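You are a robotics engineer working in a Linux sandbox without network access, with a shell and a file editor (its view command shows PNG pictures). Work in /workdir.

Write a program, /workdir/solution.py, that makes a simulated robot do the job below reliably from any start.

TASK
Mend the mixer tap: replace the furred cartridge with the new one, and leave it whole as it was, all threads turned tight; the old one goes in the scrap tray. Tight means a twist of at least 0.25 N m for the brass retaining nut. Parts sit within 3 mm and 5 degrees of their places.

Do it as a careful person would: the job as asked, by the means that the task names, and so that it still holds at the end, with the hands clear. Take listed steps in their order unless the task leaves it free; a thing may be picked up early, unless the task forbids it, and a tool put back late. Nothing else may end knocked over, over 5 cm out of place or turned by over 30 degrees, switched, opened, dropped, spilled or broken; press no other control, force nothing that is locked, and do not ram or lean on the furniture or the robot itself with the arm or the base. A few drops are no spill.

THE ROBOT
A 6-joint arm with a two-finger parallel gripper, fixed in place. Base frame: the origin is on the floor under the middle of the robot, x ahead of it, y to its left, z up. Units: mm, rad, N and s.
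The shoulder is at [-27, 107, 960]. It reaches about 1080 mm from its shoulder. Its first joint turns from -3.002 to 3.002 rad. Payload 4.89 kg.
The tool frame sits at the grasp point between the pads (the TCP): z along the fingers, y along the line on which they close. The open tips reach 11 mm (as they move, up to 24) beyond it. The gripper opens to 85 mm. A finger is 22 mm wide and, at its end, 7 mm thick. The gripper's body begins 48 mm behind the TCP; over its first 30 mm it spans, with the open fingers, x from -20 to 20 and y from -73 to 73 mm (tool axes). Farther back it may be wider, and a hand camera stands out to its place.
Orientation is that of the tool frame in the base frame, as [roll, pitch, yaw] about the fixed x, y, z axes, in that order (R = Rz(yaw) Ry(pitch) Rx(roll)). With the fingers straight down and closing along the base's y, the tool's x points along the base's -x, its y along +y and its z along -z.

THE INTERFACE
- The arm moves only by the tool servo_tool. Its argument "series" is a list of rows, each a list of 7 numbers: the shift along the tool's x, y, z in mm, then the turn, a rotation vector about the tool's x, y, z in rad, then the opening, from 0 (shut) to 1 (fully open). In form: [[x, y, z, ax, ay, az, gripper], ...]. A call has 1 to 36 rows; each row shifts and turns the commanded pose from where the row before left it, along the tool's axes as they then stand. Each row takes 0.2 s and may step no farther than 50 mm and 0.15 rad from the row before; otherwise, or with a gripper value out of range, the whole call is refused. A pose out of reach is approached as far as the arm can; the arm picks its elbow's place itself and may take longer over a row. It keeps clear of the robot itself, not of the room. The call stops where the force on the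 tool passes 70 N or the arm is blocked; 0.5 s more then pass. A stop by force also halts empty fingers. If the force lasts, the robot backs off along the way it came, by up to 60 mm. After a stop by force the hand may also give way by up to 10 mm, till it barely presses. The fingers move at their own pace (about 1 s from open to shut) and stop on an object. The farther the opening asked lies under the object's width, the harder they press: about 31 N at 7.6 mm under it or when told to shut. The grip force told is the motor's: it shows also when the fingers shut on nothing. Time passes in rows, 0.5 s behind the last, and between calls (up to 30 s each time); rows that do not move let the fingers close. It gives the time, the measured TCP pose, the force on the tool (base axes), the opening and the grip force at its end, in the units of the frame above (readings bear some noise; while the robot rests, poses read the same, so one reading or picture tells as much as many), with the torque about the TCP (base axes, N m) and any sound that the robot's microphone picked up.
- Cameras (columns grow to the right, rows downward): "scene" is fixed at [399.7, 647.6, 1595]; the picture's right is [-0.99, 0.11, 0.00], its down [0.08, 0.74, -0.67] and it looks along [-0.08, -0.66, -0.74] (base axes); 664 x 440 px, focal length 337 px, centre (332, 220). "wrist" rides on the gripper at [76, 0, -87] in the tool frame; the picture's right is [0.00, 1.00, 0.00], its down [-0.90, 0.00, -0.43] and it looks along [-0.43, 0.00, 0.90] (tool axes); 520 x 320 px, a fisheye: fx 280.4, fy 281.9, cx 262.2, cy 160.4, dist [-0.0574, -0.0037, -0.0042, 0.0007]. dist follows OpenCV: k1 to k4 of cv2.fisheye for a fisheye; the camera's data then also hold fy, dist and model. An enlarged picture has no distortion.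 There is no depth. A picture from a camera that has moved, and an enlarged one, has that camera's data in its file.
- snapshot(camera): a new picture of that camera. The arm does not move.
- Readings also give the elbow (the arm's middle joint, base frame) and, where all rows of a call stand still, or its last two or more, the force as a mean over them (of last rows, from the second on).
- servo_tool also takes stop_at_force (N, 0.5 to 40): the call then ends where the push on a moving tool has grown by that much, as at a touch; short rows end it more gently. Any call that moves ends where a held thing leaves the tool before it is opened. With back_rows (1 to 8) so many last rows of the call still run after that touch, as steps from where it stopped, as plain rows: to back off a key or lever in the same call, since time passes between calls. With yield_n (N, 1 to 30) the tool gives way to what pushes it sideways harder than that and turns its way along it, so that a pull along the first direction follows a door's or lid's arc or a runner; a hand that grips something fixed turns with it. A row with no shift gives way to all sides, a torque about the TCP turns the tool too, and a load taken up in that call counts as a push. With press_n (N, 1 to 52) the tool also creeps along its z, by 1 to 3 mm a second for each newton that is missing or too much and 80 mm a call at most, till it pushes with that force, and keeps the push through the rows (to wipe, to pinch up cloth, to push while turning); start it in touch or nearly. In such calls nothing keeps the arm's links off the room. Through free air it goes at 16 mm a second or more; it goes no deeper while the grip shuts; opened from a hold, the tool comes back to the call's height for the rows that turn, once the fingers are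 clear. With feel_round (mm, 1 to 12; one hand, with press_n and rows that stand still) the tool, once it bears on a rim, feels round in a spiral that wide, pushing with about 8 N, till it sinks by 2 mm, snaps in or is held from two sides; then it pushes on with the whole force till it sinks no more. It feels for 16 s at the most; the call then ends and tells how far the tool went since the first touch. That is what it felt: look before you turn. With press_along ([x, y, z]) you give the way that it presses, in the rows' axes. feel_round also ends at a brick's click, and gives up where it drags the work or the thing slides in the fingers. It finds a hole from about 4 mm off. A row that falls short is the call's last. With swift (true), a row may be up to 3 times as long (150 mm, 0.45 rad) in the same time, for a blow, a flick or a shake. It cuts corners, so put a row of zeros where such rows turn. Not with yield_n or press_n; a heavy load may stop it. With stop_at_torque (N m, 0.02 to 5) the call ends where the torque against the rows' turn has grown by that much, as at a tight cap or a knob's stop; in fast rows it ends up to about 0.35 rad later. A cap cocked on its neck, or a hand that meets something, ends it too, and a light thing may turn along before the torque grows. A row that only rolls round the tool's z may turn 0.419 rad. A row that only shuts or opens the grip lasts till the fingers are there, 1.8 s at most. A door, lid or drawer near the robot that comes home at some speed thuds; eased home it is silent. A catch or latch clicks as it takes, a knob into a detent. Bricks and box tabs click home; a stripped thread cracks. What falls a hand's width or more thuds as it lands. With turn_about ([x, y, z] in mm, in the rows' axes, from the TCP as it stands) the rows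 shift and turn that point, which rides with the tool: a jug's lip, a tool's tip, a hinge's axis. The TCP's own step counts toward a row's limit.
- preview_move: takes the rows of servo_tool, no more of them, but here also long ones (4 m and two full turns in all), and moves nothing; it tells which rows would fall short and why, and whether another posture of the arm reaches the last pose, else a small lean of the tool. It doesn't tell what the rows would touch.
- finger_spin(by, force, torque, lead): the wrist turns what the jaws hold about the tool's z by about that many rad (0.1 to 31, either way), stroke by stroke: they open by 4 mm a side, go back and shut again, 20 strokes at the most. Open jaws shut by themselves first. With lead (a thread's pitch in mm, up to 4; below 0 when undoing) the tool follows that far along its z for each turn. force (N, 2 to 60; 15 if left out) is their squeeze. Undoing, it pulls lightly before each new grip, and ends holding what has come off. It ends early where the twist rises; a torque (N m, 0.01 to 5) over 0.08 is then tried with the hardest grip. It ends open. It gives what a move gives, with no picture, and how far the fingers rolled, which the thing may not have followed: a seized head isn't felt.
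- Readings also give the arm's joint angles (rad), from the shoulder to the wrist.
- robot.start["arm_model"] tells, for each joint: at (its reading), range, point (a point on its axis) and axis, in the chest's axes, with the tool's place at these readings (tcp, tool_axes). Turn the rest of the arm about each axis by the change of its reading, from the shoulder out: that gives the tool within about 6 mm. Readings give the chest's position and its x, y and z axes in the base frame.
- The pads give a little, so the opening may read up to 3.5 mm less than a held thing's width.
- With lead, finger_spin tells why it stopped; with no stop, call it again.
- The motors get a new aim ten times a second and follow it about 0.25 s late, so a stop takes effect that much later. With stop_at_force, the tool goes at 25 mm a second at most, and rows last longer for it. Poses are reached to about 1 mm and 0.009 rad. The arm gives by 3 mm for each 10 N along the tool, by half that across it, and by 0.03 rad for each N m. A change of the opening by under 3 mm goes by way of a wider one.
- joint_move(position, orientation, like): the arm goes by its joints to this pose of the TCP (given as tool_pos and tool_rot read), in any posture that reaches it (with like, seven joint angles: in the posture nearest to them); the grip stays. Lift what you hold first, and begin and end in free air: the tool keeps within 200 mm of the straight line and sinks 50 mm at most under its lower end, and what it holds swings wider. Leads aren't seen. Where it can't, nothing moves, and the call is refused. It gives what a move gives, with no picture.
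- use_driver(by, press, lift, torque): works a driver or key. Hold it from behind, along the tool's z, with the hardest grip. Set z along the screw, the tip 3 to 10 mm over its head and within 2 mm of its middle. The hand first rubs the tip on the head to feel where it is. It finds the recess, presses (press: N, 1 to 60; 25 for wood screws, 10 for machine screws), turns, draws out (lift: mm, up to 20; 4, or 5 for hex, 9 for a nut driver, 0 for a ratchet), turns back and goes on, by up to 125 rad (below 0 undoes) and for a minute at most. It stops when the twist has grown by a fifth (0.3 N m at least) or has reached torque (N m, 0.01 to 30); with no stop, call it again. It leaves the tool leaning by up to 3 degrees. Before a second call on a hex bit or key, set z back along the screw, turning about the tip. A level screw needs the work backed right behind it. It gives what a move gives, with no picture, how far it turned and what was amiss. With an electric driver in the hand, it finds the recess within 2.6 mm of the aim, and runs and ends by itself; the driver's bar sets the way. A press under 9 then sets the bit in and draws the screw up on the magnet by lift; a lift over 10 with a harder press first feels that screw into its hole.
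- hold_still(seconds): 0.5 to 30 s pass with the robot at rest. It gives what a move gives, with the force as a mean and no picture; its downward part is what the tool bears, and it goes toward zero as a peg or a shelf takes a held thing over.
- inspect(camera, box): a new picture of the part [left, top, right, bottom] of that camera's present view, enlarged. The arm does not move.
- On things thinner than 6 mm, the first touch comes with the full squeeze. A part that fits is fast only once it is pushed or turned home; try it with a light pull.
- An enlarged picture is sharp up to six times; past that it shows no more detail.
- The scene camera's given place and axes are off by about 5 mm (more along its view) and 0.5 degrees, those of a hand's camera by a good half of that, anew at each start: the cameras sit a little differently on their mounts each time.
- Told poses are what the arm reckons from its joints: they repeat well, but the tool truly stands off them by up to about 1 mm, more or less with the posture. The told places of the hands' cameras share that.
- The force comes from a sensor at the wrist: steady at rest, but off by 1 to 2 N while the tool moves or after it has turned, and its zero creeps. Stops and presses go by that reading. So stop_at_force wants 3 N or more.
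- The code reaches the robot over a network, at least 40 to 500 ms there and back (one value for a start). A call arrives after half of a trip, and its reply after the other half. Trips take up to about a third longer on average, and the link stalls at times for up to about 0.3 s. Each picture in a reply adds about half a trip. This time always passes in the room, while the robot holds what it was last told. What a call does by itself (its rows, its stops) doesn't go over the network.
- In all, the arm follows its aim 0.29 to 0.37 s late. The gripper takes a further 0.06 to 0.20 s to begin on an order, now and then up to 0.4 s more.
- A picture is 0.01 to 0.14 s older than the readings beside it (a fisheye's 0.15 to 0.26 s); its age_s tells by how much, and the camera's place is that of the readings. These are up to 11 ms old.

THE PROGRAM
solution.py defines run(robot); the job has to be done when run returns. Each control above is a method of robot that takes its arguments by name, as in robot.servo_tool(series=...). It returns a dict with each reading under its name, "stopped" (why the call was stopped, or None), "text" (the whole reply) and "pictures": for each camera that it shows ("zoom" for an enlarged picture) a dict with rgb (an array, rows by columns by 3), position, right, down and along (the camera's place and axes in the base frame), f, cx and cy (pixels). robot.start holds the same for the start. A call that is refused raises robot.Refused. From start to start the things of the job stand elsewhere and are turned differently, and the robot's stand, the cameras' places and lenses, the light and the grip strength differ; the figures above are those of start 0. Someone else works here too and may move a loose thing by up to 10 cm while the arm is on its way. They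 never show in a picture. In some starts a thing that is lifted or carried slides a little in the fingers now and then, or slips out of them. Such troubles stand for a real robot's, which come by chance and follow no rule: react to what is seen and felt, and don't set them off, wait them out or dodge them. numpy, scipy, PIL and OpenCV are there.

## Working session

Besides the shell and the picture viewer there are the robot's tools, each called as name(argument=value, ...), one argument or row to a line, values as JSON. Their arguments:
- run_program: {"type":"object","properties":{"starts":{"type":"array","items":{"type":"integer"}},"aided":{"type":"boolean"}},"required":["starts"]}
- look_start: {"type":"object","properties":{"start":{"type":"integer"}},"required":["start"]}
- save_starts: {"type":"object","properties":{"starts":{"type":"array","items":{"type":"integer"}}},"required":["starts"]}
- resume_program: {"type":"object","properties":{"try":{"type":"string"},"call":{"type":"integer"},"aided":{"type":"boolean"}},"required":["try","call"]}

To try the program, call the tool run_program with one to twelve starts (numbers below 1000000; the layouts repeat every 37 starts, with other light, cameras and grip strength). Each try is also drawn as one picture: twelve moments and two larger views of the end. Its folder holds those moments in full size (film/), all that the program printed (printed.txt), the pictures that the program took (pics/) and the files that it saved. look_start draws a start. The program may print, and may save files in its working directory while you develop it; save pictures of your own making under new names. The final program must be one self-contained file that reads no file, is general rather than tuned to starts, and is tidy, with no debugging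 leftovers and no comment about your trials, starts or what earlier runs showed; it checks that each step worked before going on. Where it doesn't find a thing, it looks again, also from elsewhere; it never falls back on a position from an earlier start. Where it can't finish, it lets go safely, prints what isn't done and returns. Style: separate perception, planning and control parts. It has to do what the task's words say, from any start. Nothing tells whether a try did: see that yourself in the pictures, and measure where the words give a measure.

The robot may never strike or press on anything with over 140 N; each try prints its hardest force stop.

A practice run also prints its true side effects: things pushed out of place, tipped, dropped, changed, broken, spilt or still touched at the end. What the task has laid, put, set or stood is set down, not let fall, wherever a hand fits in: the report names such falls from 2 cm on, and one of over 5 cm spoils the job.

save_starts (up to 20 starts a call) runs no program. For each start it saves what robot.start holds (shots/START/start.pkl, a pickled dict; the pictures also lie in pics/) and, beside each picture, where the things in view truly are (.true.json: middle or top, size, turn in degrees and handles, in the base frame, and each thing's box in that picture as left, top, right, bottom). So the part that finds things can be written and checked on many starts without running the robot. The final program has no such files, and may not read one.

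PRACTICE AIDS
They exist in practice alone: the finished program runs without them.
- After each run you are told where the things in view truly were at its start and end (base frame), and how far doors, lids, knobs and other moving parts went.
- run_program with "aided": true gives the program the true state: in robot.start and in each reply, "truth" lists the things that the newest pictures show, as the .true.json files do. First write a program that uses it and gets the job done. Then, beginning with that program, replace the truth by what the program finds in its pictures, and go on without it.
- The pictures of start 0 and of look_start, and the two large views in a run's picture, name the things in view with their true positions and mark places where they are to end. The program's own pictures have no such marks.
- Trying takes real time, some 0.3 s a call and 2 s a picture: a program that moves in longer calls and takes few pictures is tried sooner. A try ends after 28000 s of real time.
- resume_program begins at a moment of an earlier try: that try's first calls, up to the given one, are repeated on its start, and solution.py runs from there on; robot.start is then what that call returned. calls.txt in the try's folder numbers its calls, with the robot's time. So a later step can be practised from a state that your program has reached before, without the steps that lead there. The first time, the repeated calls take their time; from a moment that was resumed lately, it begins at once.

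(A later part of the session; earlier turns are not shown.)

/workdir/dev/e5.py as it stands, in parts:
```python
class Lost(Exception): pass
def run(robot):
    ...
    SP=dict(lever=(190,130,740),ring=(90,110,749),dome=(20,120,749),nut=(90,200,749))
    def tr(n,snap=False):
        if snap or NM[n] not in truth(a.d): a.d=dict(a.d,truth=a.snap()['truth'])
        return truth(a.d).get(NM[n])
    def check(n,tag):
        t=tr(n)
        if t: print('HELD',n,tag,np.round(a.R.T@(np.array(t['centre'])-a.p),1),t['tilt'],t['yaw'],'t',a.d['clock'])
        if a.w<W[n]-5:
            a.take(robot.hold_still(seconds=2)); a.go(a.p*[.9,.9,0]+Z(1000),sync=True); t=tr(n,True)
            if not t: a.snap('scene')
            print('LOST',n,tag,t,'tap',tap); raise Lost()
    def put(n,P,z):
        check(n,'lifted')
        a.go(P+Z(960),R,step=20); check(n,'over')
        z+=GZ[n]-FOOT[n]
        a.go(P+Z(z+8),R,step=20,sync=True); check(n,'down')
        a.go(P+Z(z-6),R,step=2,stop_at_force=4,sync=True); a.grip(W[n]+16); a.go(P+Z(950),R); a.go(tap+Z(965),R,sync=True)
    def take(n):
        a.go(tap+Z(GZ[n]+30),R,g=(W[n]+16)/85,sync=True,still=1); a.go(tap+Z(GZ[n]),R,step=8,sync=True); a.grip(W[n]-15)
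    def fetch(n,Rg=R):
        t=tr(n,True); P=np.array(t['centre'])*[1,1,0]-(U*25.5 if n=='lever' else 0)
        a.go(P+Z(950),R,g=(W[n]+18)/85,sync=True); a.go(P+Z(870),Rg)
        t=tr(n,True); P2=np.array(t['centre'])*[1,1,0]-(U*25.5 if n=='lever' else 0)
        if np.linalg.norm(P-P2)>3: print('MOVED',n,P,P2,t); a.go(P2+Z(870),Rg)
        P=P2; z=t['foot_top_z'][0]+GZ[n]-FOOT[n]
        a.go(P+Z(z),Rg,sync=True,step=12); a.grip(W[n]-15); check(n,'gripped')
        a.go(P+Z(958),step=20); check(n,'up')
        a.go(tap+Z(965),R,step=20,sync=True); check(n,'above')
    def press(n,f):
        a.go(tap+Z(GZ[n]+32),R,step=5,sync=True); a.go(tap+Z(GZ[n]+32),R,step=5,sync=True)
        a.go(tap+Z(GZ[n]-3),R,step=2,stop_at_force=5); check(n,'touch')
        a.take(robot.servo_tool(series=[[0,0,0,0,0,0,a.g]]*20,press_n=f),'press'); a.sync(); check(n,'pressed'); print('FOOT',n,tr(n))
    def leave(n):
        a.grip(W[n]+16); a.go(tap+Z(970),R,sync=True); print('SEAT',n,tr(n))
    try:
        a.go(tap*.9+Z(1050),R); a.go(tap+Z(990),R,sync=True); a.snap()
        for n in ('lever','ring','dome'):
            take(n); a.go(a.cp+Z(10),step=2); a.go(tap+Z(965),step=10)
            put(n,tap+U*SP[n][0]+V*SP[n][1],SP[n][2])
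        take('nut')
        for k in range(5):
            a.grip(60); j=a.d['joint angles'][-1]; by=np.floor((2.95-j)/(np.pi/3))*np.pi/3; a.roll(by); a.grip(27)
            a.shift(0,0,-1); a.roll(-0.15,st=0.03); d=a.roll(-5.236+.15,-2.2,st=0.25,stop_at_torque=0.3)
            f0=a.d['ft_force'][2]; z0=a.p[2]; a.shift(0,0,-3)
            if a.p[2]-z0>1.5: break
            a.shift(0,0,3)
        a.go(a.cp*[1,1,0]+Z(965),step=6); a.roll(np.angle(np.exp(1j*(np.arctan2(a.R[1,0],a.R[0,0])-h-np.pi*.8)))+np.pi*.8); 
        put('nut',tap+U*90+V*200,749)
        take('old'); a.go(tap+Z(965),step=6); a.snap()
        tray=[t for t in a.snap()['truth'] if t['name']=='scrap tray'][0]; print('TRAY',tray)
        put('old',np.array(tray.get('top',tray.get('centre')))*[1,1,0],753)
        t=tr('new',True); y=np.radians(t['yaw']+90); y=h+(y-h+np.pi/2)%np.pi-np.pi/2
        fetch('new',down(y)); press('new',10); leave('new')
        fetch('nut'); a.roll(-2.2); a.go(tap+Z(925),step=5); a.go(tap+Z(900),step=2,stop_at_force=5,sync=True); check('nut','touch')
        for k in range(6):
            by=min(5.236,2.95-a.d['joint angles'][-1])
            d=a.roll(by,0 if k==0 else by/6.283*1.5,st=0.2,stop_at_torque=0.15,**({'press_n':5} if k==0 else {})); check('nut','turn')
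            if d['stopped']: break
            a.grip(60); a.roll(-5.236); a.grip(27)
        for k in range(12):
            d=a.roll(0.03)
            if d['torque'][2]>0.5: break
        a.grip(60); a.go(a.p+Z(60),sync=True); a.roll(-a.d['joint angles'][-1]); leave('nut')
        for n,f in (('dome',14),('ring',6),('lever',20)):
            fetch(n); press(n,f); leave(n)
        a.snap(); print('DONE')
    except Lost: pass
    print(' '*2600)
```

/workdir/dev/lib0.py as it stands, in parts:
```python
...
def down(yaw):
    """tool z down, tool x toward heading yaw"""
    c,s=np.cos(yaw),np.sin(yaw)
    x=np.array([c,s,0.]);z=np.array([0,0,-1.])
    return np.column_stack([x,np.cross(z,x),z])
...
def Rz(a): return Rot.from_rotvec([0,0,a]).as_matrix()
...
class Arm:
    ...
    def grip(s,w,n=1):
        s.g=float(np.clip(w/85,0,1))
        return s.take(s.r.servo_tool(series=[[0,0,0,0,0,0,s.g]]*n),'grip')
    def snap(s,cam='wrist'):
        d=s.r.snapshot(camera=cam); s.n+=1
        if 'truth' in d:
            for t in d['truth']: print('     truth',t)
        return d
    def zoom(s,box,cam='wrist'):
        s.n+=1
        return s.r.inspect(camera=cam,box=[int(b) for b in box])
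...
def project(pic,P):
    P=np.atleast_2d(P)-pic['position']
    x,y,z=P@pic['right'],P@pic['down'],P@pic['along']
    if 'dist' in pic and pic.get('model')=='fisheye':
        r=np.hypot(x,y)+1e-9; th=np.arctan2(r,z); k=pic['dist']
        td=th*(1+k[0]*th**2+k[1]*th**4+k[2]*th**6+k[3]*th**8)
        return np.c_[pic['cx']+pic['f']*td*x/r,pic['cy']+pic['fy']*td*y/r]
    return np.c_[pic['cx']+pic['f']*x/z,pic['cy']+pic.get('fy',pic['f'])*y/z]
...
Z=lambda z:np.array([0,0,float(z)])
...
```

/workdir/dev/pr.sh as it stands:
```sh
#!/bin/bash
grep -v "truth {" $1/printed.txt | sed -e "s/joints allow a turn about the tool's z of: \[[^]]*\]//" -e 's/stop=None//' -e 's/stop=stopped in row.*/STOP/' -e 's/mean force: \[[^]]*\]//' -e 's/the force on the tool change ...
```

```bash
cd /workdir; df -h . | tail -1; python3 - <<'E'
s=open('dev/e5.py').read()
s=s.replace("    def tr(n,snap=False):","""    LOG=[]; a.pic0=robot.start['pictures']['wrist']
    def rec(tag,d):
        pic=dict(list(d['pictures'].values())[0]); pic['rgb']=cv2.imencode('.png',pic['rgb'])[1]
        LOG.append(dict(tag=tag,pic=pic,truth=d['truth'],p=a.p,R=a.R,w=a.w)); a.d=dict(a.d,truth=d['truth'])
    def shot(tag,P,half=45):
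        a.take(robot.servo_tool(series=[[0,0,0,0,0,0,a.g]]),'still'); rec(tag,a.zat(P,half,snap=False))
    def tr(n,snap=False):""")
s=s.replace("check(n,'lifted')","check(n,'lifted'); shot(n+' held',a.p-Z(GZ[n]-MID[n]),48)")
s=s.replace("a.grip(W[n]+16); a.go(P+Z(950),R); a.go(tap+Z(965),R,sync=True)","a.grip(W[n]+16); a.go(P+Z(z+75),R); a.grip(85); shot(n+' parked',P+Z(z-GZ[n]+MID[n]),60); a.go(P+Z(950),R); a.go(tap+Z(965),R,sync=True); shot(n+' off',tap+Z(895))")
s=s.replace("    SP=","    MID=dict(lever=930,ring=906,dome=888,nut=885,old=887,new=887)\n    SP=")
s=s.replace("a.go(P+Z(870),Rg)\n","a.go(P+Z(870),Rg); shot(n+' fetch',P+Z(t['centre'][2]),60)\n")
s=s.replace("        a.go(tap+Z(GZ[n]-3),R,step=2,stop","        shot(n+' held2',a.p-Z(GZ[n]-MID[n]),48); a.go(tap+Z(GZ[n]-3),R,step=2,stop")
s=s.replace("print('SEAT'","a.grip(85); shot(n+' seat',tap+Z(MID[n]+8)); print('SEAT'")
s=s.replace("a.go(tap*.9+Z(1050),R); a.go(tap+Z(990),R,sync=True); a.snap()","""for v in (-170,0,170):
            a.go(tap+U*210+V*v+Z(1130),R,still=2,sync=True); rec('over',a.snap())
        for u,v,z,r in ((120,80,1070,0),(120,-80,1070,0),(40,0,1030,0),(0,0,985,-1.9),(0,0,985,1.9),(0,0,985,0)):
            if r==1.9: a.go(tap+Z(z),R)
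            a.go(tap+U*u+V*v+Z(z),R@Rz(r),sync=True); shot('cal',tap+U*20+Z(930),60)
        a.snap()""")
i=s.index("        take('nut')"); j=s.index("        put('nut'")
s=s[:i]+"""        a.go(tap+Z(931),R,g=58/85,sync=True,still=1); a.go(tap+Z(901),R,step=8,sync=True); a.go(tap+Z(901),R,sync=True)
        a.roll(2.094)
        for k in range(7):
            a.grip(27); a.shift(0,0,-1)
            for q in range(2): a.roll(-2.094,-0.5,st=0.25,stop_at_torque=0.5)
            z0=a.p[2]
            if k>=4:
                a.shift(0,0,-3)
                if a.p[2]-z0>1.5: break
                a.shift(0,0,3)
            a.grip(58); a.roll(4.189,1)
        a.go(a.cp*[1,1,0]+Z(965),step=6); a.roll(2.094)
"""+s[j:]
i=s.index("        fetch('nut')"); j=s.index("        for n,f in (('dome'")
s=s[:i]+"""        fetch('nut'); a.roll(-2.094-0.244); a.go(tap+Z(935),step=5); shot('nut held2',a.p-Z(16),48); a.go(tap+Z(900),step=2,stop_at_force=5,sync=True); check('nut','touch'); a.shift(0,0,1.2)
        for k in range(10):
            d=a.roll(2.094,.5,st=0.15,stop_at_torque=0.3); check('nut','turn')
            if d['stopped']: break
            if k%2: a.grip(58); a.roll(-4.189,-1.2 if k==1 else 0); a.grip(27)
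        a.grip(58); t0=a.d['torque'][2]; a.grip(27)
        for k in range(12):
            d=a.roll(0.03)
            if d['torque'][2]-t0>0.45: break
        a.grip(60); a.go(a.p+Z(60),sync=True); leave('nut')
"""+s[j:]
s=s.replace("    except Lost: pass","    except Lost: pass\n    finally: pickle.dump(LOG,open('log.pkl','wb'))")
s=s.replace("            print('LOST'","""            for v in (-170,0,170):
                a.go(tap+U*210+V*v+Z(1130),R,still=2,sync=True,g=1); rec('over2',a.snap())
            print('LOST'""")
open('dev/e6.py','w').write(s)
E
cat dev/lib0.py dev/e6.py > solution.py
```

```text
/dev/vda        252G  1.6G   80G   2% /
```

run_program(
  starts=[3,6,8,11,19,21,24,28],
  aided=true,
)

```text
start 3: the program ran to its end; ended at 274 s after 171 calls; force stops 0; side effects: none; picture: runs/013_start3/film.png
truly, at the start (base frame, mm): new cartridge middle [711.0, -326.0, 789.0], turned -99.0 degrees; chrome dome cover middle [781.0, -251.0, 888.0], turned -135.0 degrees; tap lever middle [763.0, -233.0, 923.0], turned -135.0 degrees; scrap tray top [591.0, -360.0, 753.0], turned -133.0 degrees; scrap tray middle [591.0, -360.0, 764.0], turned -133.0 degrees
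truly, at the end (base frame, mm): new cartridge middle [713.0, -310.0, 789.0], turned -90.0 degrees; heat limiter ring middle [794.0, -109.0, 754.0], turned -135.0 degrees; brass retaining nut middle [858.0, -46.0, 758.0], turned -135.0 degrees; chrome dome cover middle [851.0, -151.0, 762.0], turned -135.0 degrees; tap lever middle [720.0, -7.0, 761.0], turned -135.0 degrees; furred cartridge middle [591.0, -360.0, 793.0], turned -134.0 degrees; scrap tray top [591.0, -360.0, 753.0], turned -133.0 degrees; mixer tap body middle [764.0, -234.0, 812.0], turned -135.0 degrees

start 6: the program ran to its end; ended at 61 s after 43 calls; force stops 0; side effects: none; picture: runs/013_start6/film.png
truly, at the start (base frame, mm): new cartridge middle [605.0, 84.0, 780.0], turned -91.0 degrees; chrome dome cover middle [780.0, 225.0, 888.0], turned -90.0 degrees; tap lever middle [754.0, 225.0, 923.0], turned -90.0 degrees; scrap tray top [754.0, 21.0, 753.0], turned 15.0 degrees
truly, at the end (base frame, mm): new cartridge middle [605.0, 84.0, 780.0], turned -91.0 degrees; heat limiter ring middle [781.0, 225.0, 906.0], turned -93.0 degrees; chrome dome cover middle [780.0, 225.0, 888.0], turned -90.0 degrees; tap lever middle [727.0, 327.0, 774.0], turned 106.0 degrees; scrap tray top [754.0, 21.0, 753.0], turned 15.0 degrees; mixer tap body middle [756.0, 225.0, 812.0], turned -90.0 degrees

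start 8: the program ran to its end; ended at 469 s after 287 calls; force stops 0; side effects: none; picture: runs/013_start8/film.png
truly, at the start (base frame, mm): new cartridge middle [588.0, -324.0, 789.0], turned 163.0 degrees; chrome dome cover middle [746.0, -286.0, 888.0], turned -135.0 degrees; tap lever middle [728.0, -268.0, 923.0], turned -135.0 degrees; scrap tray top [619.0, -435.0, 753.0], turned -135.0 degrees
truly, at the end (base frame, mm): chrome dome cover middle [746.0, -285.0, 888.0], turned -135.0 degrees; tap lever middle [728.0, -267.0, 923.0], turned -135.0 degrees; furred cartridge middle [619.0, -434.0, 793.0], turned -135.0 degrees; scrap tray top [619.0, -434.0, 753.0], turned -135.0 degrees; mixer tap body middle [730.0, -269.0, 812.0], turned -135.0 degrees; tap repair work board middle [728.0, -268.0, 744.0], turned -135.0 degrees; mixer tap leaflet middle [941.0, -392.0, 873.0], turned -139.0 degrees; scrap tray middle [619.0, -434.0, 764.0], turned -135.0 degrees

start 11: the program ran to its end; ended at 334 s after 191 calls; force stops 0; side effects: none; picture: runs/013_start11/film.png
truly, at the start (base frame, mm): new cartridge middle [613.0, -386.0, 789.0], turned -116.0 degrees; chrome dome cover middle [817.0, -357.0, 888.0], turned -135.0 degrees; tap lever middle [799.0, -339.0, 923.0], turned -135.0 degrees; scrap tray top [690.0, -505.0, 753.0], turned -135.0 degrees
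truly, at the end (base frame, mm): new cartridge middle [817.0, -357.0, 887.0], turned -136.0 degrees; heat limiter ring middle [830.0, -216.0, 754.0], turned -135.0 degrees; brass retaining nut middle [945.0, -205.0, 758.0], turned -140.0 degrees; chrome dome cover middle [887.0, -259.0, 762.0], turned -135.0 degrees; tap lever middle [756.0, -113.0, 761.0], turned -135.0 degrees; furred cartridge middle [687.0, -503.0, 793.0], turned -134.0 degrees; scrap tray top [689.0, -505.0, 753.0], turned -135.0 degrees; mixer tap body middle [800.0, -340.0, 812.0], turned -135.0 degrees

start 19: the program ran to its end; ended at 535 s after 300 calls; force stops 0; side effects: none; picture: runs/013_start19/film.png
truly, at the start (base frame, mm): new cartridge middle [625.0, -343.0, 780.0], turned -14.0 degrees; chrome dome cover middle [852.0, -321.0, 888.0], turned -135.0 degrees; tap lever middle [834.0, -303.0, 923.0], turned -135.0 degrees; scrap tray top [725.0, -470.0, 753.0], turned -135.0 degrees
truly, at the end (base frame, mm): chrome dome cover middle [852.0, -321.0, 888.0], turned -135.0 degrees; tap lever middle [834.0, -303.0, 923.0], turned -135.0 degrees; furred cartridge middle [726.0, -470.0, 793.0], turned -135.0 degrees; scrap tray top [725.0, -470.0, 753.0], turned -135.0 degrees; mixer tap body middle [835.0, -304.0, 812.0], turned -135.0 degrees; tap repair work board middle [835.0, -304.0, 744.0], turned -135.0 degrees; scrap tray middle [725.0, -470.0, 764.0], turned -135.0 degrees; mixer tap leaflet middle [935.0, -600.0, 873.0], turned -124.0 degrees; parcel work board middle [891.0, -360.0, 602.0], turned -135.0 degrees

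start 21: the program ran to its end; ended at 525 s after 287 calls; force stops 0; side effects: none; picture: runs/013_start21/film.png
truly, at the start (base frame, mm): new cartridge middle [639.0, 91.0, 780.0], turned -145.0 degrees; chrome dome cover middle [830.0, 175.0, 888.0], turned -90.0 degrees; tap lever middle [804.0, 175.0, 923.0], turned -90.0 degrees; scrap tray top [732.0, -30.0, 753.0], turned 86.0 degrees
truly, at the end (base frame, mm): chrome dome cover middle [830.0, 175.0, 888.0], turned -91.0 degrees; tap lever middle [805.0, 175.0, 923.0], turned -89.0 degrees; furred cartridge middle [731.0, -30.0, 793.0], turned -83.0 degrees; scrap tray top [732.0, -30.0, 753.0], turned 86.0 degrees; mixer tap body middle [807.0, 175.0, 812.0], turned -91.0 degrees; tap repair work board middle [805.0, 175.0, 744.0], turned -90.0 degrees; mixer tap leaflet middle [1063.0, 81.0, 873.0], turned -95.0 degrees; scrap tray middle [732.0, -30.0, 764.0], turned 86.0 degrees

start 24: the program ran to its end; ended at 476 s after 286 calls; force stops 0; side effects: none; picture: runs/013_start24/film.png
truly, at the start (base frame, mm): new cartridge middle [525.0, -357.0, 780.0], turned -36.0 degrees; chrome dome cover middle [746.0, -357.0, 888.0], turned -135.0 degrees; tap lever middle [728.0, -339.0, 923.0], turned -135.0 degrees; scrap tray top [619.0, -505.0, 753.0], turned -135.0 degrees
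truly, at the end (base frame, mm): chrome dome cover middle [746.0, -357.0, 888.0], turned -140.0 degrees; tap lever middle [728.0, -339.0, 923.0], turned -135.0 degrees; furred cartridge middle [618.0, -505.0, 793.0], turned -135.0 degrees; scrap tray top [619.0, -506.0, 753.0], turned -135.0 degrees; mixer tap body middle [730.0, -341.0, 812.0], turned -135.0 degrees; tap repair work board middle [729.0, -339.0, 744.0], turned -135.0 degrees; scrap tray middle [619.0, -506.0, 764.0], turned -135.0 degrees; mixer tap leaflet middle [896.0, -562.0, 873.0], turned -124.0 degrees; parcel work board middle [785.0, -396.0, 602.0], turned -135.0 degrees

start 28: the program ran to its end; ended at 468 s after 286 calls; force stops 0; side effects: none; picture: runs/013_start28/film.png
truly, at the start (base frame, mm): new cartridge middle [861.0, 275.0, 789.0], turned 132.0 degrees; chrome dome cover middle [830.0, 375.0, 888.0], turned -90.0 degrees; tap lever middle [804.0, 375.0, 923.0], turned -90.0 degrees; scrap tray top [707.0, 194.0, 753.0], turned 113.0 degrees
truly, at the end (base frame, mm): chrome dome cover middle [830.0, 375.0, 888.0], turned -89.0 degrees; tap lever middle [804.0, 375.0, 923.0], turned -90.0 degrees; furred cartridge middle [706.0, 195.0, 793.0], turned -90.0 degrees; scrap tray top [707.0, 194.0, 753.0], turned 113.0 degrees; mixer tap body middle [806.0, 375.0, 812.0], turned -90.0 degrees; tap repair work board middle [805.0, 375.0, 744.0], turned -90.0 degrees; scrap tray middle [707.0, 194.0, 764.0], turned 113.0 degrees; mixer tap leaflet middle [1100.0, 255.0, 873.0], turned -103.0 degrees
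```

```bash
cd /workdir; for R in $(ls -d runs/013*); do echo $R; grep -E "LOST|MOVED|SEAT nut|DONE|Error|TRAY" $R/printed.txt | sed -e "s/'size': \[[^]]*\], //" -e "s/'name': '[^']*', //" | tr '\n' ';' | sed 's/HELD //g; s/  */ /g'; echo; done
```

```text
runs/013_start11
TRAY {'top': [689.0, -505.0, 753.0], 'yaw': -135.0};LOST nut gripped {'centre': [945.0, -205.0, 758.0], 'yaw': -140.0, 'tilt': 0, 'foot_top_z': [749.0, 766.0]} tap [ 817. -357. 0.];
runs/013_start19
TRAY {'top': [725.0, -470.0, 753.0], 'yaw': -135.0};SEAT nut {'centre': [852.0, -321.0, 886.0], 'yaw': -134.0, 'tilt': 0, 'foot_top_z': [877.0, 894.0]};DONE;
runs/013_start21
TRAY {'top': [732.0, -30.0, 753.0], 'yaw': 86.0};SEAT nut {'centre': [830.0, 175.0, 885.0], 'yaw': 27.0, 'tilt': 0, 'foot_top_z': [877.0, 894.0]};DONE;
runs/013_start24
TRAY {'top': [619.0, -505.0, 753.0], 'yaw': -135.0};SEAT nut {'centre': [746.0, -357.0, 885.0], 'yaw': -16.0, 'tilt': 0, 'foot_top_z': [877.0, 894.0]};DONE;
runs/013_start28
TRAY {'top': [707.0, 194.0, 753.0], 'yaw': 113.0};SEAT nut {'centre': [830.0, 375.0, 885.0], 'yaw': 30.0, 'tilt': 0, 'foot_top_z': [877.0, 894.0]};DONE;
runs/013_start3
TRAY {'top': [591.0, -360.0, 753.0], 'yaw': -133.0};LOST new up {'centre': [713.0, -310.0, 789.0], 'yaw': -90.0, 'tilt': 0, 'foot_top_z': [749.0, 829.0]} tap [ 781. -251. 0.];
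runs/013_start6
LOST lever over {'centre': [727.0, 327.0, 774.0], 'yaw': 106.0, 'tilt': 90, 'foot_top_z': [748.0, 800.0]} tap [780. 225. 0.];
runs/013_start8
TRAY {'top': [619.0, -435.0, 753.0], 'yaw': -135.0};SEAT nut {'centre': [746.0, -285.0, 885.0], 'yaw': -16.0, 'tilt': 0, 'foot_top_z': [877.0, 894.0]};DONE;
```

```bash
cd /workdir; for s in 21 8; do dev/pr.sh runs/013_start$s 210 | awk '/HELD nut touch/,/SEAT nut/' | grep -E "^\[" | sed 's/ g=[0-9.]*//; s/r=\[[^]]*\]//; s/t=[0-9.]* //' | tail -16 | head -12; echo; done
cat > dev/show.py <<'E'
import sys,pickle,cv2,numpy as np,glob
from PIL import Image, ImageDraw
def load(r):
    L=pickle.load(open(r+'/log.pkl','rb'))
    for e in L: e['pic']['rgb']=cv2.imdecode(e['pic']['rgb'],1)
    return L
def mont(items,cols,out='pics/a.png',size=None,rot=True):
    ims=[]
    for t,a in items:
        im=Image.fromarray(a[::-1,::-1] if rot else a)
        if size: im=im.resize((int(im.width*size),int(im.height*size)),Image.LANCZOS)
        ImageDraw.Draw(im).text((3,3),t,fill=(255,255,0) if im.mode=='RGB' else 255); ims.append(im)
    w=max(i.width for i in ims);h=max(i.height for i in ims)
    M=Image.new('RGB',(w*cols,h*((len(ims)+cols-1)//cols)))
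    for i,im in enumerate(ims): M.paste(im,((i%cols)*w,(i//cols)*h))
    M.save(out)
E
python3 - <<'E'
import sys; sys.path.insert(0,'dev')
from show import *
L=load('runs/013_start6'); it=[(e['tag'],e['pic']['rgb']) for e in L if e['tag'].startswith('over')]
for s in (3,19,21): it+=[(e['tag'],e['pic']['rgb']) for e in load(f'runs/013_start{s}') if e['tag'].startswith('over')][-2:-1]
mont(it,3)
L=load('runs/013_start19'); mont([(e['tag'],e['pic']['rgb']) for e in L if not e['tag'].startswith('over')],8,'pics/b.png',0.47)
E
```

```text
[207] roll 2.09 p=[830.1, 175.0, 905.0]  F=[-2.5, 0.5, 0.2] T=[-0.43, -0.23, -0.13] w=42.0 j6=1.901 
[208] grip p=[830.2, 176.0, 905.7]  F=[-1.7, 4.0, 0.2] T=[-0.49, -0.29, -0.19] w=57.9 j6=1.902 
[209] roll -4.19 p=[830.2, 175.9, 905.8]  F=[2.0, -2.8, -0.7] T=[0.36, 0.32, 0.16] w=57.9 j6=-2.288 
[210] grip p=[830.0, 175.7, 905.3]  F=[0.6, -4.8, -0.3] T=[0.25, 0.3, 0.15] w=42.0 j6=-2.288 
[211] roll 2.09 p=[830.2, 175.6, 904.8]  F=[-2.4, 2.9, -1.2] T=[0.07, -0.19, -0.2] w=42.0 j6=-0.192 
[212] roll 2.09 p=[830.2, 175.6, 904.8]  F=[-3.2, -0.3, -0.6] T=[0.65, 0.1, -0.57] w=42.0 j6=0.084 STOP
[213] grip p=[830.3, 175.6, 903.9]  F=[0.1, 0.5, -0.5] T=[-0.07, -0.02, -0.02] w=57.9 j6=0.061 
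[214] grip p=[830.3, 175.6, 904.1]  F=[-0.3, 0.7, 0.3] T=[0.11, -0.05, -0.08] w=42.3 j6=0.063 
[215] roll 0.03 p=[830.2, 175.6, 904.0]  F=[-1.4, -0.4, 0.6] T=[0.67, 0.03, 0.29] w=42.0 j6=0.079 
[216] roll 0.03 p=[830.2, 175.6, 904.0]  F=[0.6, -1.2, -0.5] T=[-0.49, -0.03, 0.54] w=42.0 j6=0.11 
[217] grip p=[830.3, 175.5, 904.0]  F=[-0.8, -0.5, 0.1] T=[0.07, -0.12, -0.03] w=60.0 j6=0.126 
[218] go[830.3 175.5 964. ] p=[830.1, 175.6, 963.5]  F=[-0.6, 0.7, -0.8] T=[-0.08, -0.1, -0.05] w=60.0 j6=0.126 

[207] roll 2.09 p=[745.5, -286.1, 903.8]  F=[-1.8, -0.5, 0.1] T=[0.05, 0.14, 0.1] w=42.0 j6=2.059 
[208] grip p=[746.3, -285.2, 904.9]  F=[0.9, 1.3, 0.2] T=[-0.13, 0.15, 0.07] w=58.4 j6=2.063 
[209] roll -4.19 p=[745.9, -285.5, 904.8]  F=[0.1, -2.3, 1.5] T=[0.25, 0.03, -0.06] w=58.4 j6=-2.128 
[210] grip p=[745.7, -285.9, 905.0]  F=[-0.7, -2.0, 1.8] T=[0.22, 0.02, -0.09] w=42.0 j6=-2.128 
[211] roll 2.09 p=[745.9, -286.2, 904.5]  F=[1.4, 1.3, -0.7] T=[0.06, 0.23, 0.07] w=42.0 j6=-0.038 
[212] roll 2.09 p=[745.9, -286.2, 904.5]  F=[-0.3, 0.1, -0.1] T=[-0.05, -0.09, -0.5] w=42.0 j6=0.209 STOP
[213] grip p=[745.9, -286.2, 904.5]  F=[-0.1, 0.3, -0.1] T=[-0.01, -0.01, 0.01] w=58.4 j6=0.188 
[214] grip p=[745.9, -286.2, 904.6]  F=[0.0, 0.2, 0.2] T=[0.18, -0.13, -0.07] w=42.4 j6=0.19 
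[215] roll 0.03 p=[745.8, -286.2, 904.6]  F=[0.0, -0.6, 0.3] T=[-0.07, -0.1, 0.46] w=42.0 j6=0.204 
[216] roll 0.03 p=[745.9, -286.2, 904.6]  F=[-0.2, 0.4, -0.4] T=[0.16, -0.18, 0.66] w=42.0 j6=0.234 
[217] grip p=[745.9, -286.2, 904.6]  F=[-0.2, 0.3, -0.1] T=[-0.02, -0.01, 0.02] w=60.4 j6=0.253 
[218] go[ 745.9 -286.2  964.6] p=[745.8, -286.2, 964.6]  F=[-1.1, 0.7, -0.5] T=[-0.1, -0.17, 0.01] w=60.4 j6=0.253 
```

View /workdir/pics/a.png

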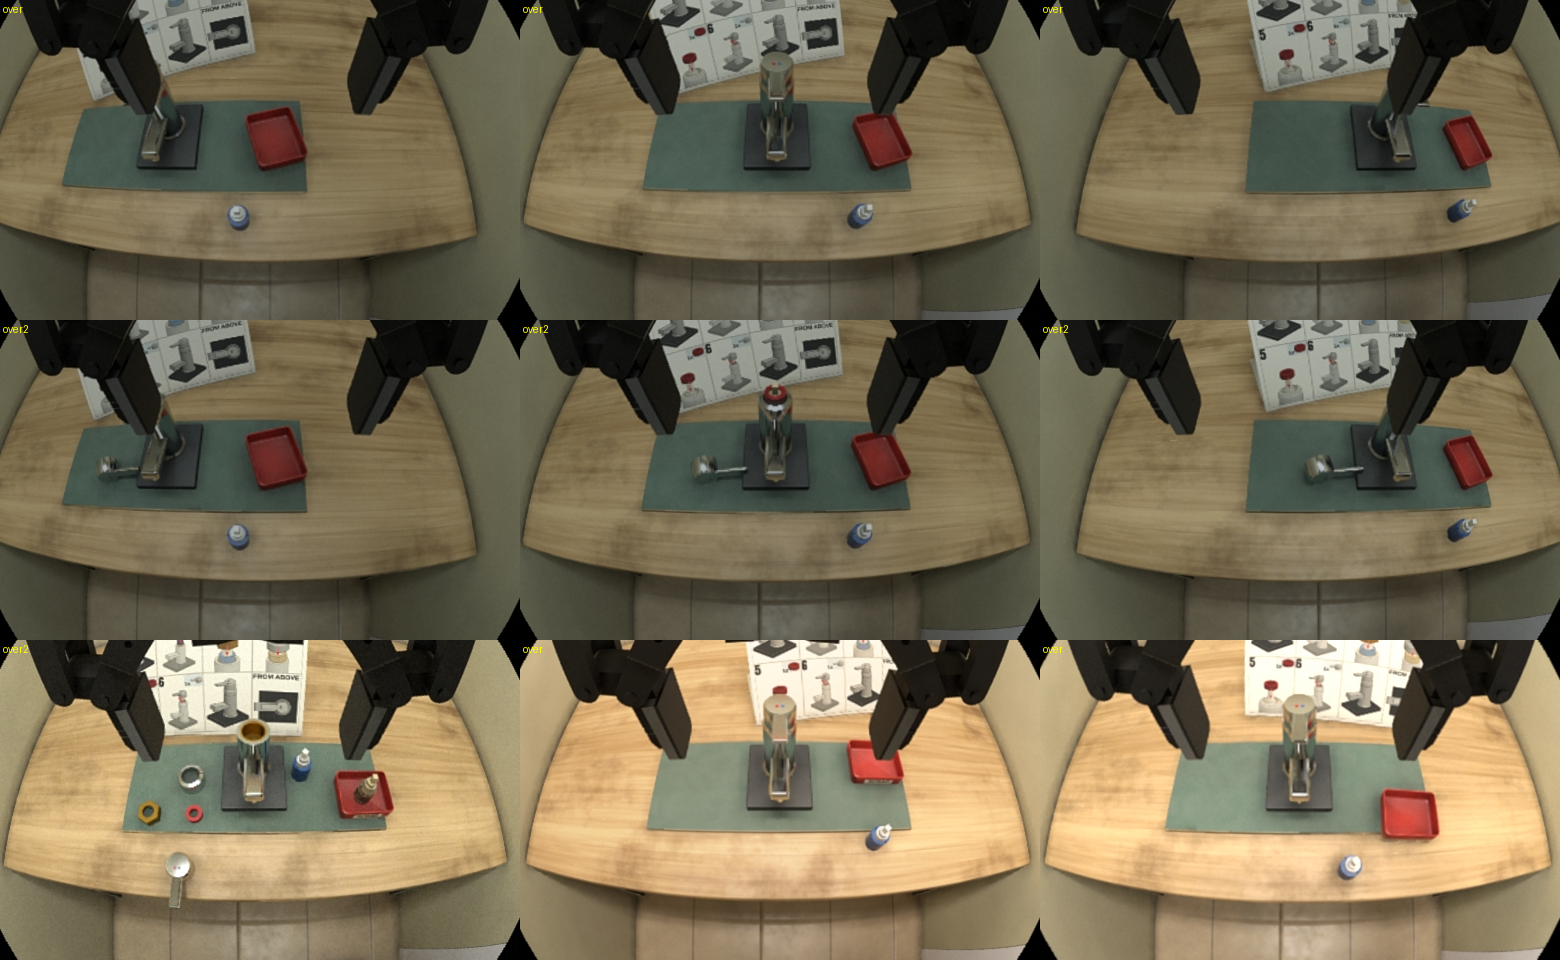

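View /workdir/pics/b.png

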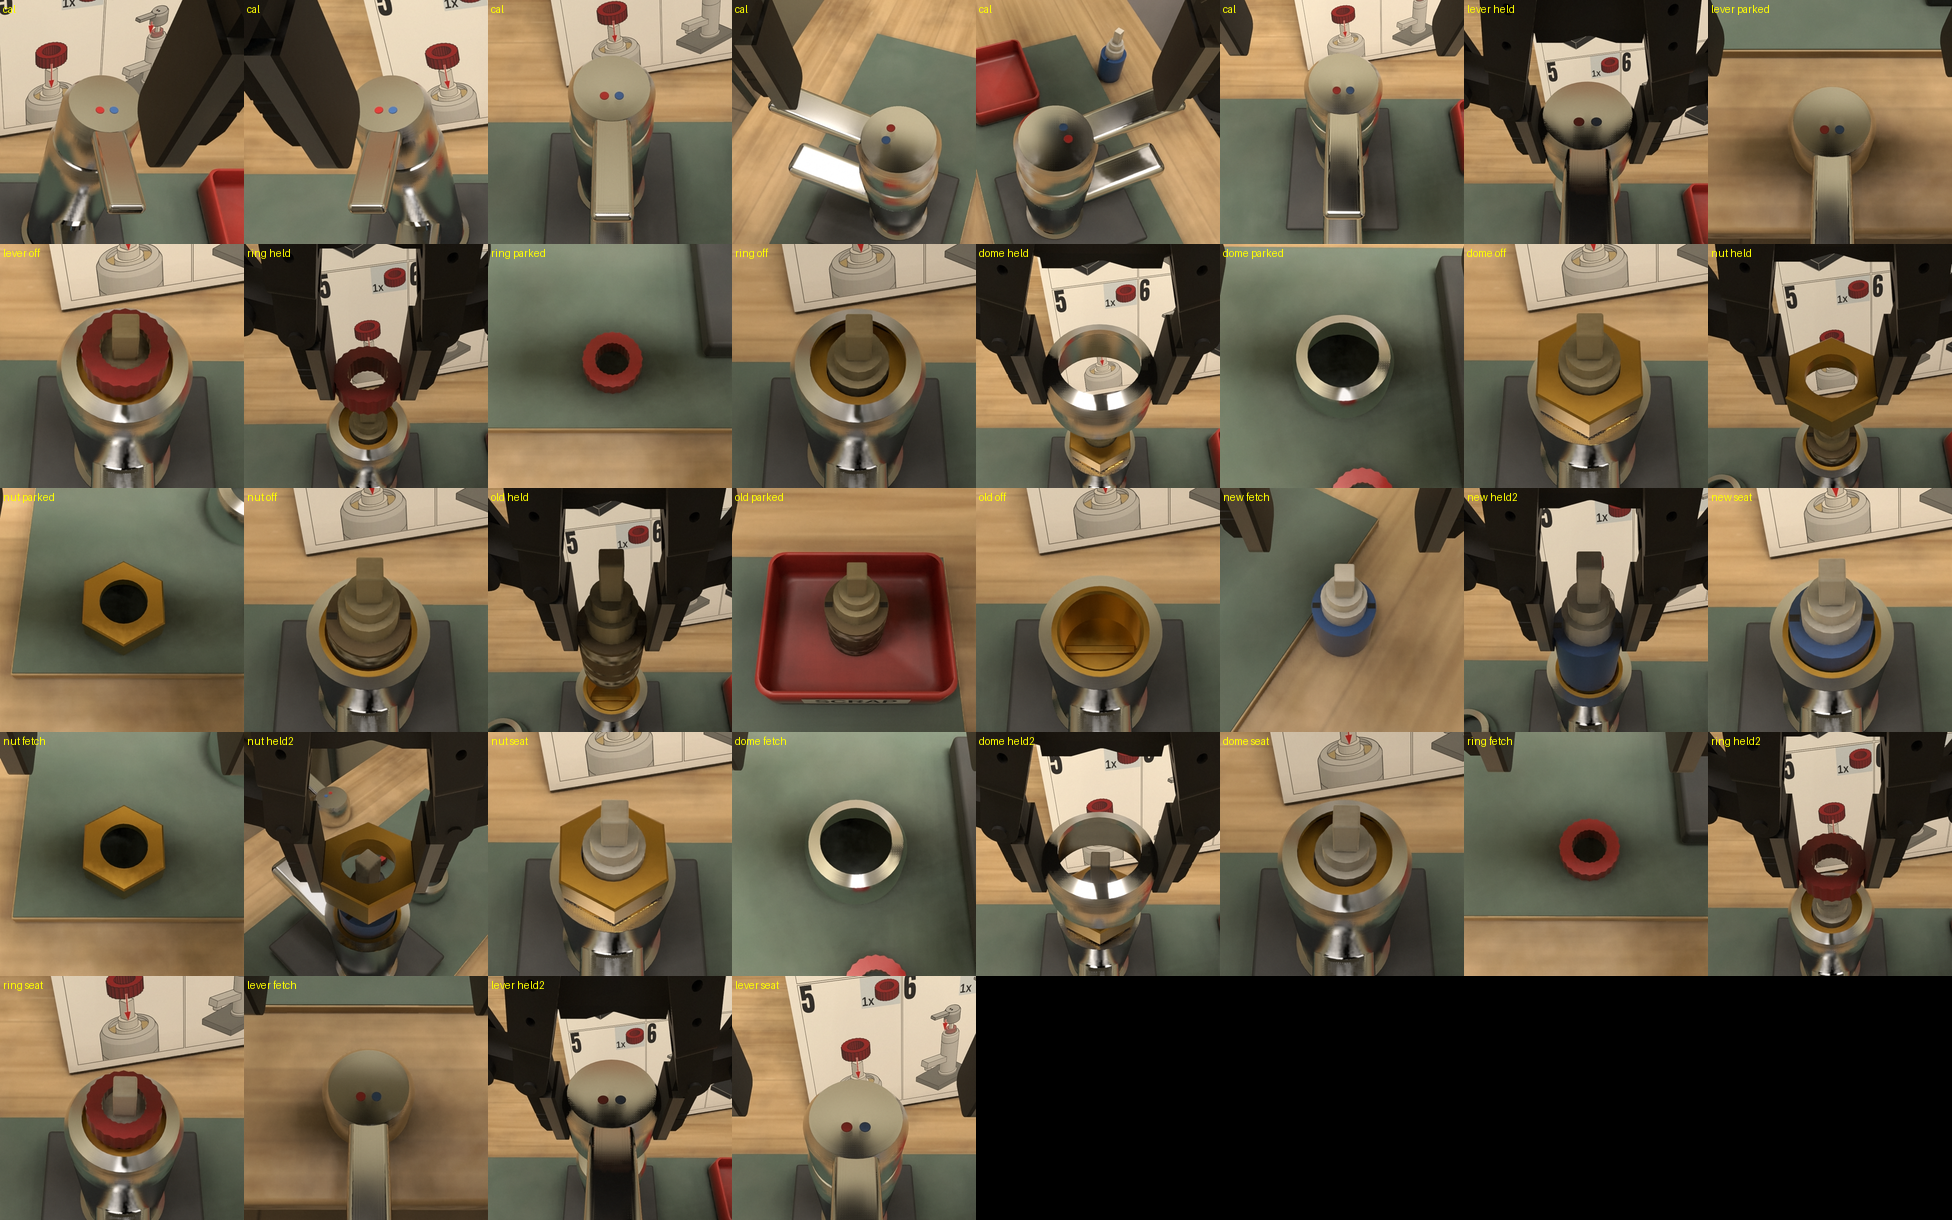

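```bash
cd /workdir; cat > dev/cal1.py <<'E'
import sys; sys.path.insert(0,'dev')
from show import *
from scipy.spatial.transform import Rotation as Rot
from scipy.optimize import least_squares
np.set_printoptions(precision=2,suppress=True,linewidth=170)
def dots(rgb):
    f=cv2.GaussianBlur(rgb.astype(np.float32),(0,0),1.0)+12
    l=np.log(f); out=[]
    for m in (l[...,0]-l[...,1], l[...,2]-l[...,0]):
        out.append(m)
    best=None
    for r in (6,7,8,9,10.5,12):
        R=[]
        for m in out:
            k=cv2.getStructuringElement(cv2.MORPH_ELLIPSE,(int(r*3)|1,)*2)
            th=cv2.morphologyEx(m,cv2.MORPH_TOPHAT,k); R.append(cv2.erode(cv2.blur(th,(3,3)),cv2.getStructuringElement(cv2.MORPH_ELLIPSE,(int(r)|1,)*2)))
        y,x=np.unravel_index(np.argmax(R[1][130:350,130:390]),(220,260)); b=np.array([x+130,y+130])
        w=R[0][b[1]-45:b[1]+45,b[0]-45:b[0]+45]; y,x=np.unravel_index(np.argmax(w),w.shape); a=b-45+[x,y]
        sc=R[1][b[1],b[0]]+w.max()
        if best is None or sc>best[0]: best=(sc,a,b)
    res=[]
    for m,c in zip(out,best[1:]):
        w=m[c[1]-20:c[1]+21,c[0]-20:c[0]+21]; t=(np.median(w)+w[20,20])/2
        n,lab,st,ce=cv2.connectedComponentsWithStats((w>t).astype(np.uint8)); res.append(ce[lab[20,20]]+c-20)
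    return np.array(res)
CAL={}
for s in (3,6,8,11,19,21,24,28):
    L=load(f'runs/013_start{s}')
    rel=np.array([np.r_[e['R'].T@(e['pic']['position']-e['p']),1000*Rot.from_matrix(e['R'].T@np.c_[e['pic']['right'],e['pic']['down'],e['pic']['along']]).as_rotvec()] for e in L])
    C=[e for e in L if e['tag']=='cal']; uv=[dots(e['pic']['rgb'])+0.5 for e in C]
    T={t['name']:t for t in L[1]['truth']}; tap=np.array(T['chrome dome cover']['centre'])*[1,1,0]; h=np.radians(T['tap lever']['yaw']-90)
    def f(x):
        r=[]
        for e,u in zip(C,uv):
            p=e['pic']; Rc=np.c_[p['right'],p['down'],p['along']]; c=p['position']+Rc@x[:3]; Rc=Rc@Rot.from_rotvec(x[3:6]/1000).as_matrix()
            q=(x[6:].reshape(2,3)-c)@Rc
            r+=list((((q[:,:2]/q[:,2:]*p['f']+[p['cx'],p['cy']])-u)*q[:,2:]/p['f']).ravel()/0.2)
        return np.r_[r,x[:3]/3,x[3:6]/6]
    o=least_squares(f,np.r_[np.zeros(6),tap+[0,0,935],tap+[0,0,935]])
    P=(o.x[6:].reshape(2,3)-tap)@Rot.from_rotvec([0,0,h]).as_matrix()
    print(s,'rel',rel.mean(0),rel.std(0)); print('   cal',o.x[:6],'dots',P.ravel(),'rms mm',(np.sqrt((o.fun[:-6]**2).mean())*.2).round(2),'sd',np.sqrt(np.diag(np.linalg.inv(o.jac.T@o.jac)))[:9])
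    CAL[s]=(o.x,tap,h)
pickle.dump(CAL,open('dev/cal.pkl','wb'))
E
python3 dev/cal1.py
```

```text
3 rel [  76.31   -0.4   -87.33 -347.76 -350.9  1541.89] [0.17 0.23 0.18 0.92 1.15 0.62]
   cal [-2.62 -1.34 -0.68 -4.92 -3.28  3.43] dots [  5.34  -3.55 931.9    5.3    4.45 931.88] rms mm 0.04 sd [0.21 1.29 2.7  1.28 1.02 1.12 0.11 0.11 3.05]
6 rel [  76.64   -0.06  -87.46 -349.58 -348.23 1541.47] [0.21 0.2  0.15 0.59 0.62 0.64]
   cal [-2.08  1.59  1.73 -0.98 -0.67 -1.51] dots [  6.71  -4.68 940.15   6.69   3.32 940.1 ] rms mm 0.1 sd [0.19 1.31 2.66 1.28 1.01 1.11 0.11 0.1  3.06]
8 rel [  76.49    0.42  -87.51 -349.3  -348.12 1543.01] [0.25 0.25 0.14 0.6  0.79 0.57]
   cal [-0.78  0.88  0.42 -4.54 -1.37 -3.34] dots [  5.58  -3.61 937.     5.57   4.4  936.99] rms mm 0.07 sd [0.2  1.29 2.71 1.28 1.02 1.11 0.11 0.11 3.03]
11 rel [  76.47    0.33  -87.47 -349.9  -348.73 1541.01] [0.19 0.25 0.14 0.81 0.7  0.49]
   cal [0.12 0.03 0.05 7.1  2.77 4.46] dots [  6.01  -5.12 937.13   5.99   2.88 937.12] rms mm 0.04 sd [0.2  1.28 2.7  1.26 1.01 1.11 0.11 0.11 2.99]
19 rel [  76.24   -0.45  -87.51 -349.54 -348.59 1542.66] [0.22 0.23 0.15 0.75 0.79 0.67]
   cal [ 0.85  0.39  0.24  3.62  1.57 -2.48] dots [  5.55  -3.2  933.34   5.53   4.78 933.3 ] rms mm 0.06 sd [0.2  1.28 2.7  1.31 1.02 1.11 0.11 0.11 3.04]
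21 rel [  76.38    0.41  -87.5  -349.91 -348.92 1542.24] [0.21 0.24 0.14 0.96 0.69 0.54]
   cal [ 0.77  1.8   1.58  0.94  3.9  -3.24] dots [  6.15  -4.94 937.08   6.15   3.06 937.07] rms mm 0.08 sd [0.2  1.31 2.68 1.29 1.01 1.1  0.11 0.1  3.05]
24 rel [  76.41    0.33  -87.38 -348.96 -348.9  1543.05] [0.19 0.21 0.15 0.52 0.7  0.72]
   cal [ 2.13 -1.19 -0.58 -5.04 -0.93  1.29] dots [  6.14  -4.84 931.     6.1    3.14 930.98] rms mm 0.03 sd [0.21 1.28 2.71 1.29 1.03 1.12 0.11 0.11 3.02]
28 rel [  76.37    0.33  -87.33 -348.16 -349.84 1543.15] [0.21 0.22 0.2  0.58 0.8  0.65]
   cal [ 0.27  0.87  0.65  4.5  -0.43 -2.59] dots [  6.09  -4.35 939.44   6.08   3.65 939.46] rms mm 0.05 sd [0.2  1.3  2.7  1.26 1.01 1.11 0.11 0.1  2.97]
```

```bash
cd /workdir; cat > dev/e4.py <<'E'
def run(robot):
    a=Arm(robot); a.g=1; LOG=[]
    R=down(np.pi); P=np.array([631,536,756.])
    def rec(tag,d):
        pic=dict(list(d['pictures'].values())[0]); pic['rgb']=cv2.imencode('.png',pic['rgb'])[1]
        LOG.append(dict(tag=tag,pic=pic,truth=d['truth'],p=a.p,R=a.R,w=a.w))
    a.go(P*[1,1,0]+Z(980),R)
    for r in (0,1.5,-1.5):
        a.go(P+Z(110),R@Rz(r),still=2); rec('inv',a.zat(P,65))
    a.go(P*[1,1,0]+Z(1000),R)
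    sc=a.snap('scene')['pictures']['scene']
    Q=np.array([560,150,1050.]); v=Q-sc['position']; v/=np.linalg.norm(v)
    z=np.array([0,0,-1.]); z-=v*(z@v); z/=np.linalg.norm(z); y=-v; R2=np.c_[np.cross(y,z),y,z]
    for r,g in ((0,.5),(1.5708,1),(1.5708,.5)):
        a.go(Q+z*100,R2@Rz(r),g=g,still=6,sync=True)
        u=project(sc,Q)[0]; rec('hand',a.zoom([u[0]-112,u[1]-75,u[0]+112,u[1]+75],'scene'))
    pickle.dump(LOG,open('log.pkl','wb')); print(' '*2600)
E
cat dev/lib0.py dev/e4.py > solution.py
```

```text
(no output)
```

resume_program(
  try="006_start0",
  call=47,
  aided=true,
)

```text
start 0: the program ran to its end; ended at 112 s after 18 calls; force stops 0; side effects: none; picture: runs/014_start0/film.png
truly, at the start (base frame, mm): new cartridge middle [763.0, 234.0, 789.0], turned 28.0 degrees; chrome dome cover middle [830.0, 375.0, 888.0], turned -90.0 degrees; tap lever middle [804.0, 375.0, 923.0], turned -90.0 degrees; scrap tray top [845.0, 180.0, 753.0], turned -90.0 degrees
truly, at the end (base frame, mm): new cartridge middle [763.0, 234.0, 789.0], turned 28.0 degrees; heat limiter ring middle [731.0, 571.0, 754.0], turned -90.0 degrees; brass retaining nut middle [830.0, 375.0, 885.0], turned -90.0 degrees; chrome dome cover middle [830.0, 375.0, 888.0], turned -90.0 degrees; tap lever middle [631.0, 536.0, 756.0], turned 179.0 degrees; furred cartridge middle [830.0, 375.0, 887.0], turned -90.0 degrees; scrap tray top [845.0, 180.0, 753.0], turned -90.0 degrees; mixer tap body middle [806.0, 375.0, 812.0], turned -90.0 degrees; scrap tray middle [845.0, 180.0, 764.0], turned -90.0 degrees; tap repair work board middle [805.0, 375.0, 744.0], turned -90.0 degrees
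```

```bash
cd /workdir; python3 - <<'E'
import sys; sys.path.insert(0,'dev')
from show import *
from lib0 import project
L=load(sorted(glob.glob('runs/*'))[-1]); it=[(e['tag'],e['pic']['rgb']) for e in L if e['tag']=='inv']
for k,e in enumerate([e for e in L if e['tag']=='hand']):
    a,z=np.meshgrid(np.arange(-130,130,.45),np.arange(-230,40,.45))
    P=np.stack([a,0*a,z] if k==0 else [0*a,a,z],-1).reshape(-1,3)@e['R'].T+e['p']
    uv=project(e['pic'],P).reshape(*a.shape,2).astype(np.float32)
    im=cv2.remap(e['pic']['rgb'],uv[...,0],uv[...,1],cv2.INTER_LINEAR); im=(255*(im/255.)**.55).astype(np.uint8)
    for g in range(-120,130,20): x=int((g+130)/.45); im[::4,x]=(255,0,0); cv2.putText(im,str(g),(x-12,590),0,.35,(255,255,0))
    for g in range(-220,40,20): y=int((g+230)/.45); im[y,::4]=(255,0,0); cv2.putText(im,str(g),(0,y),0,.35,(255,255,0))
    it.append(('',im))
mont(it,3,rot=False)
E
```

```text
(no output)
```

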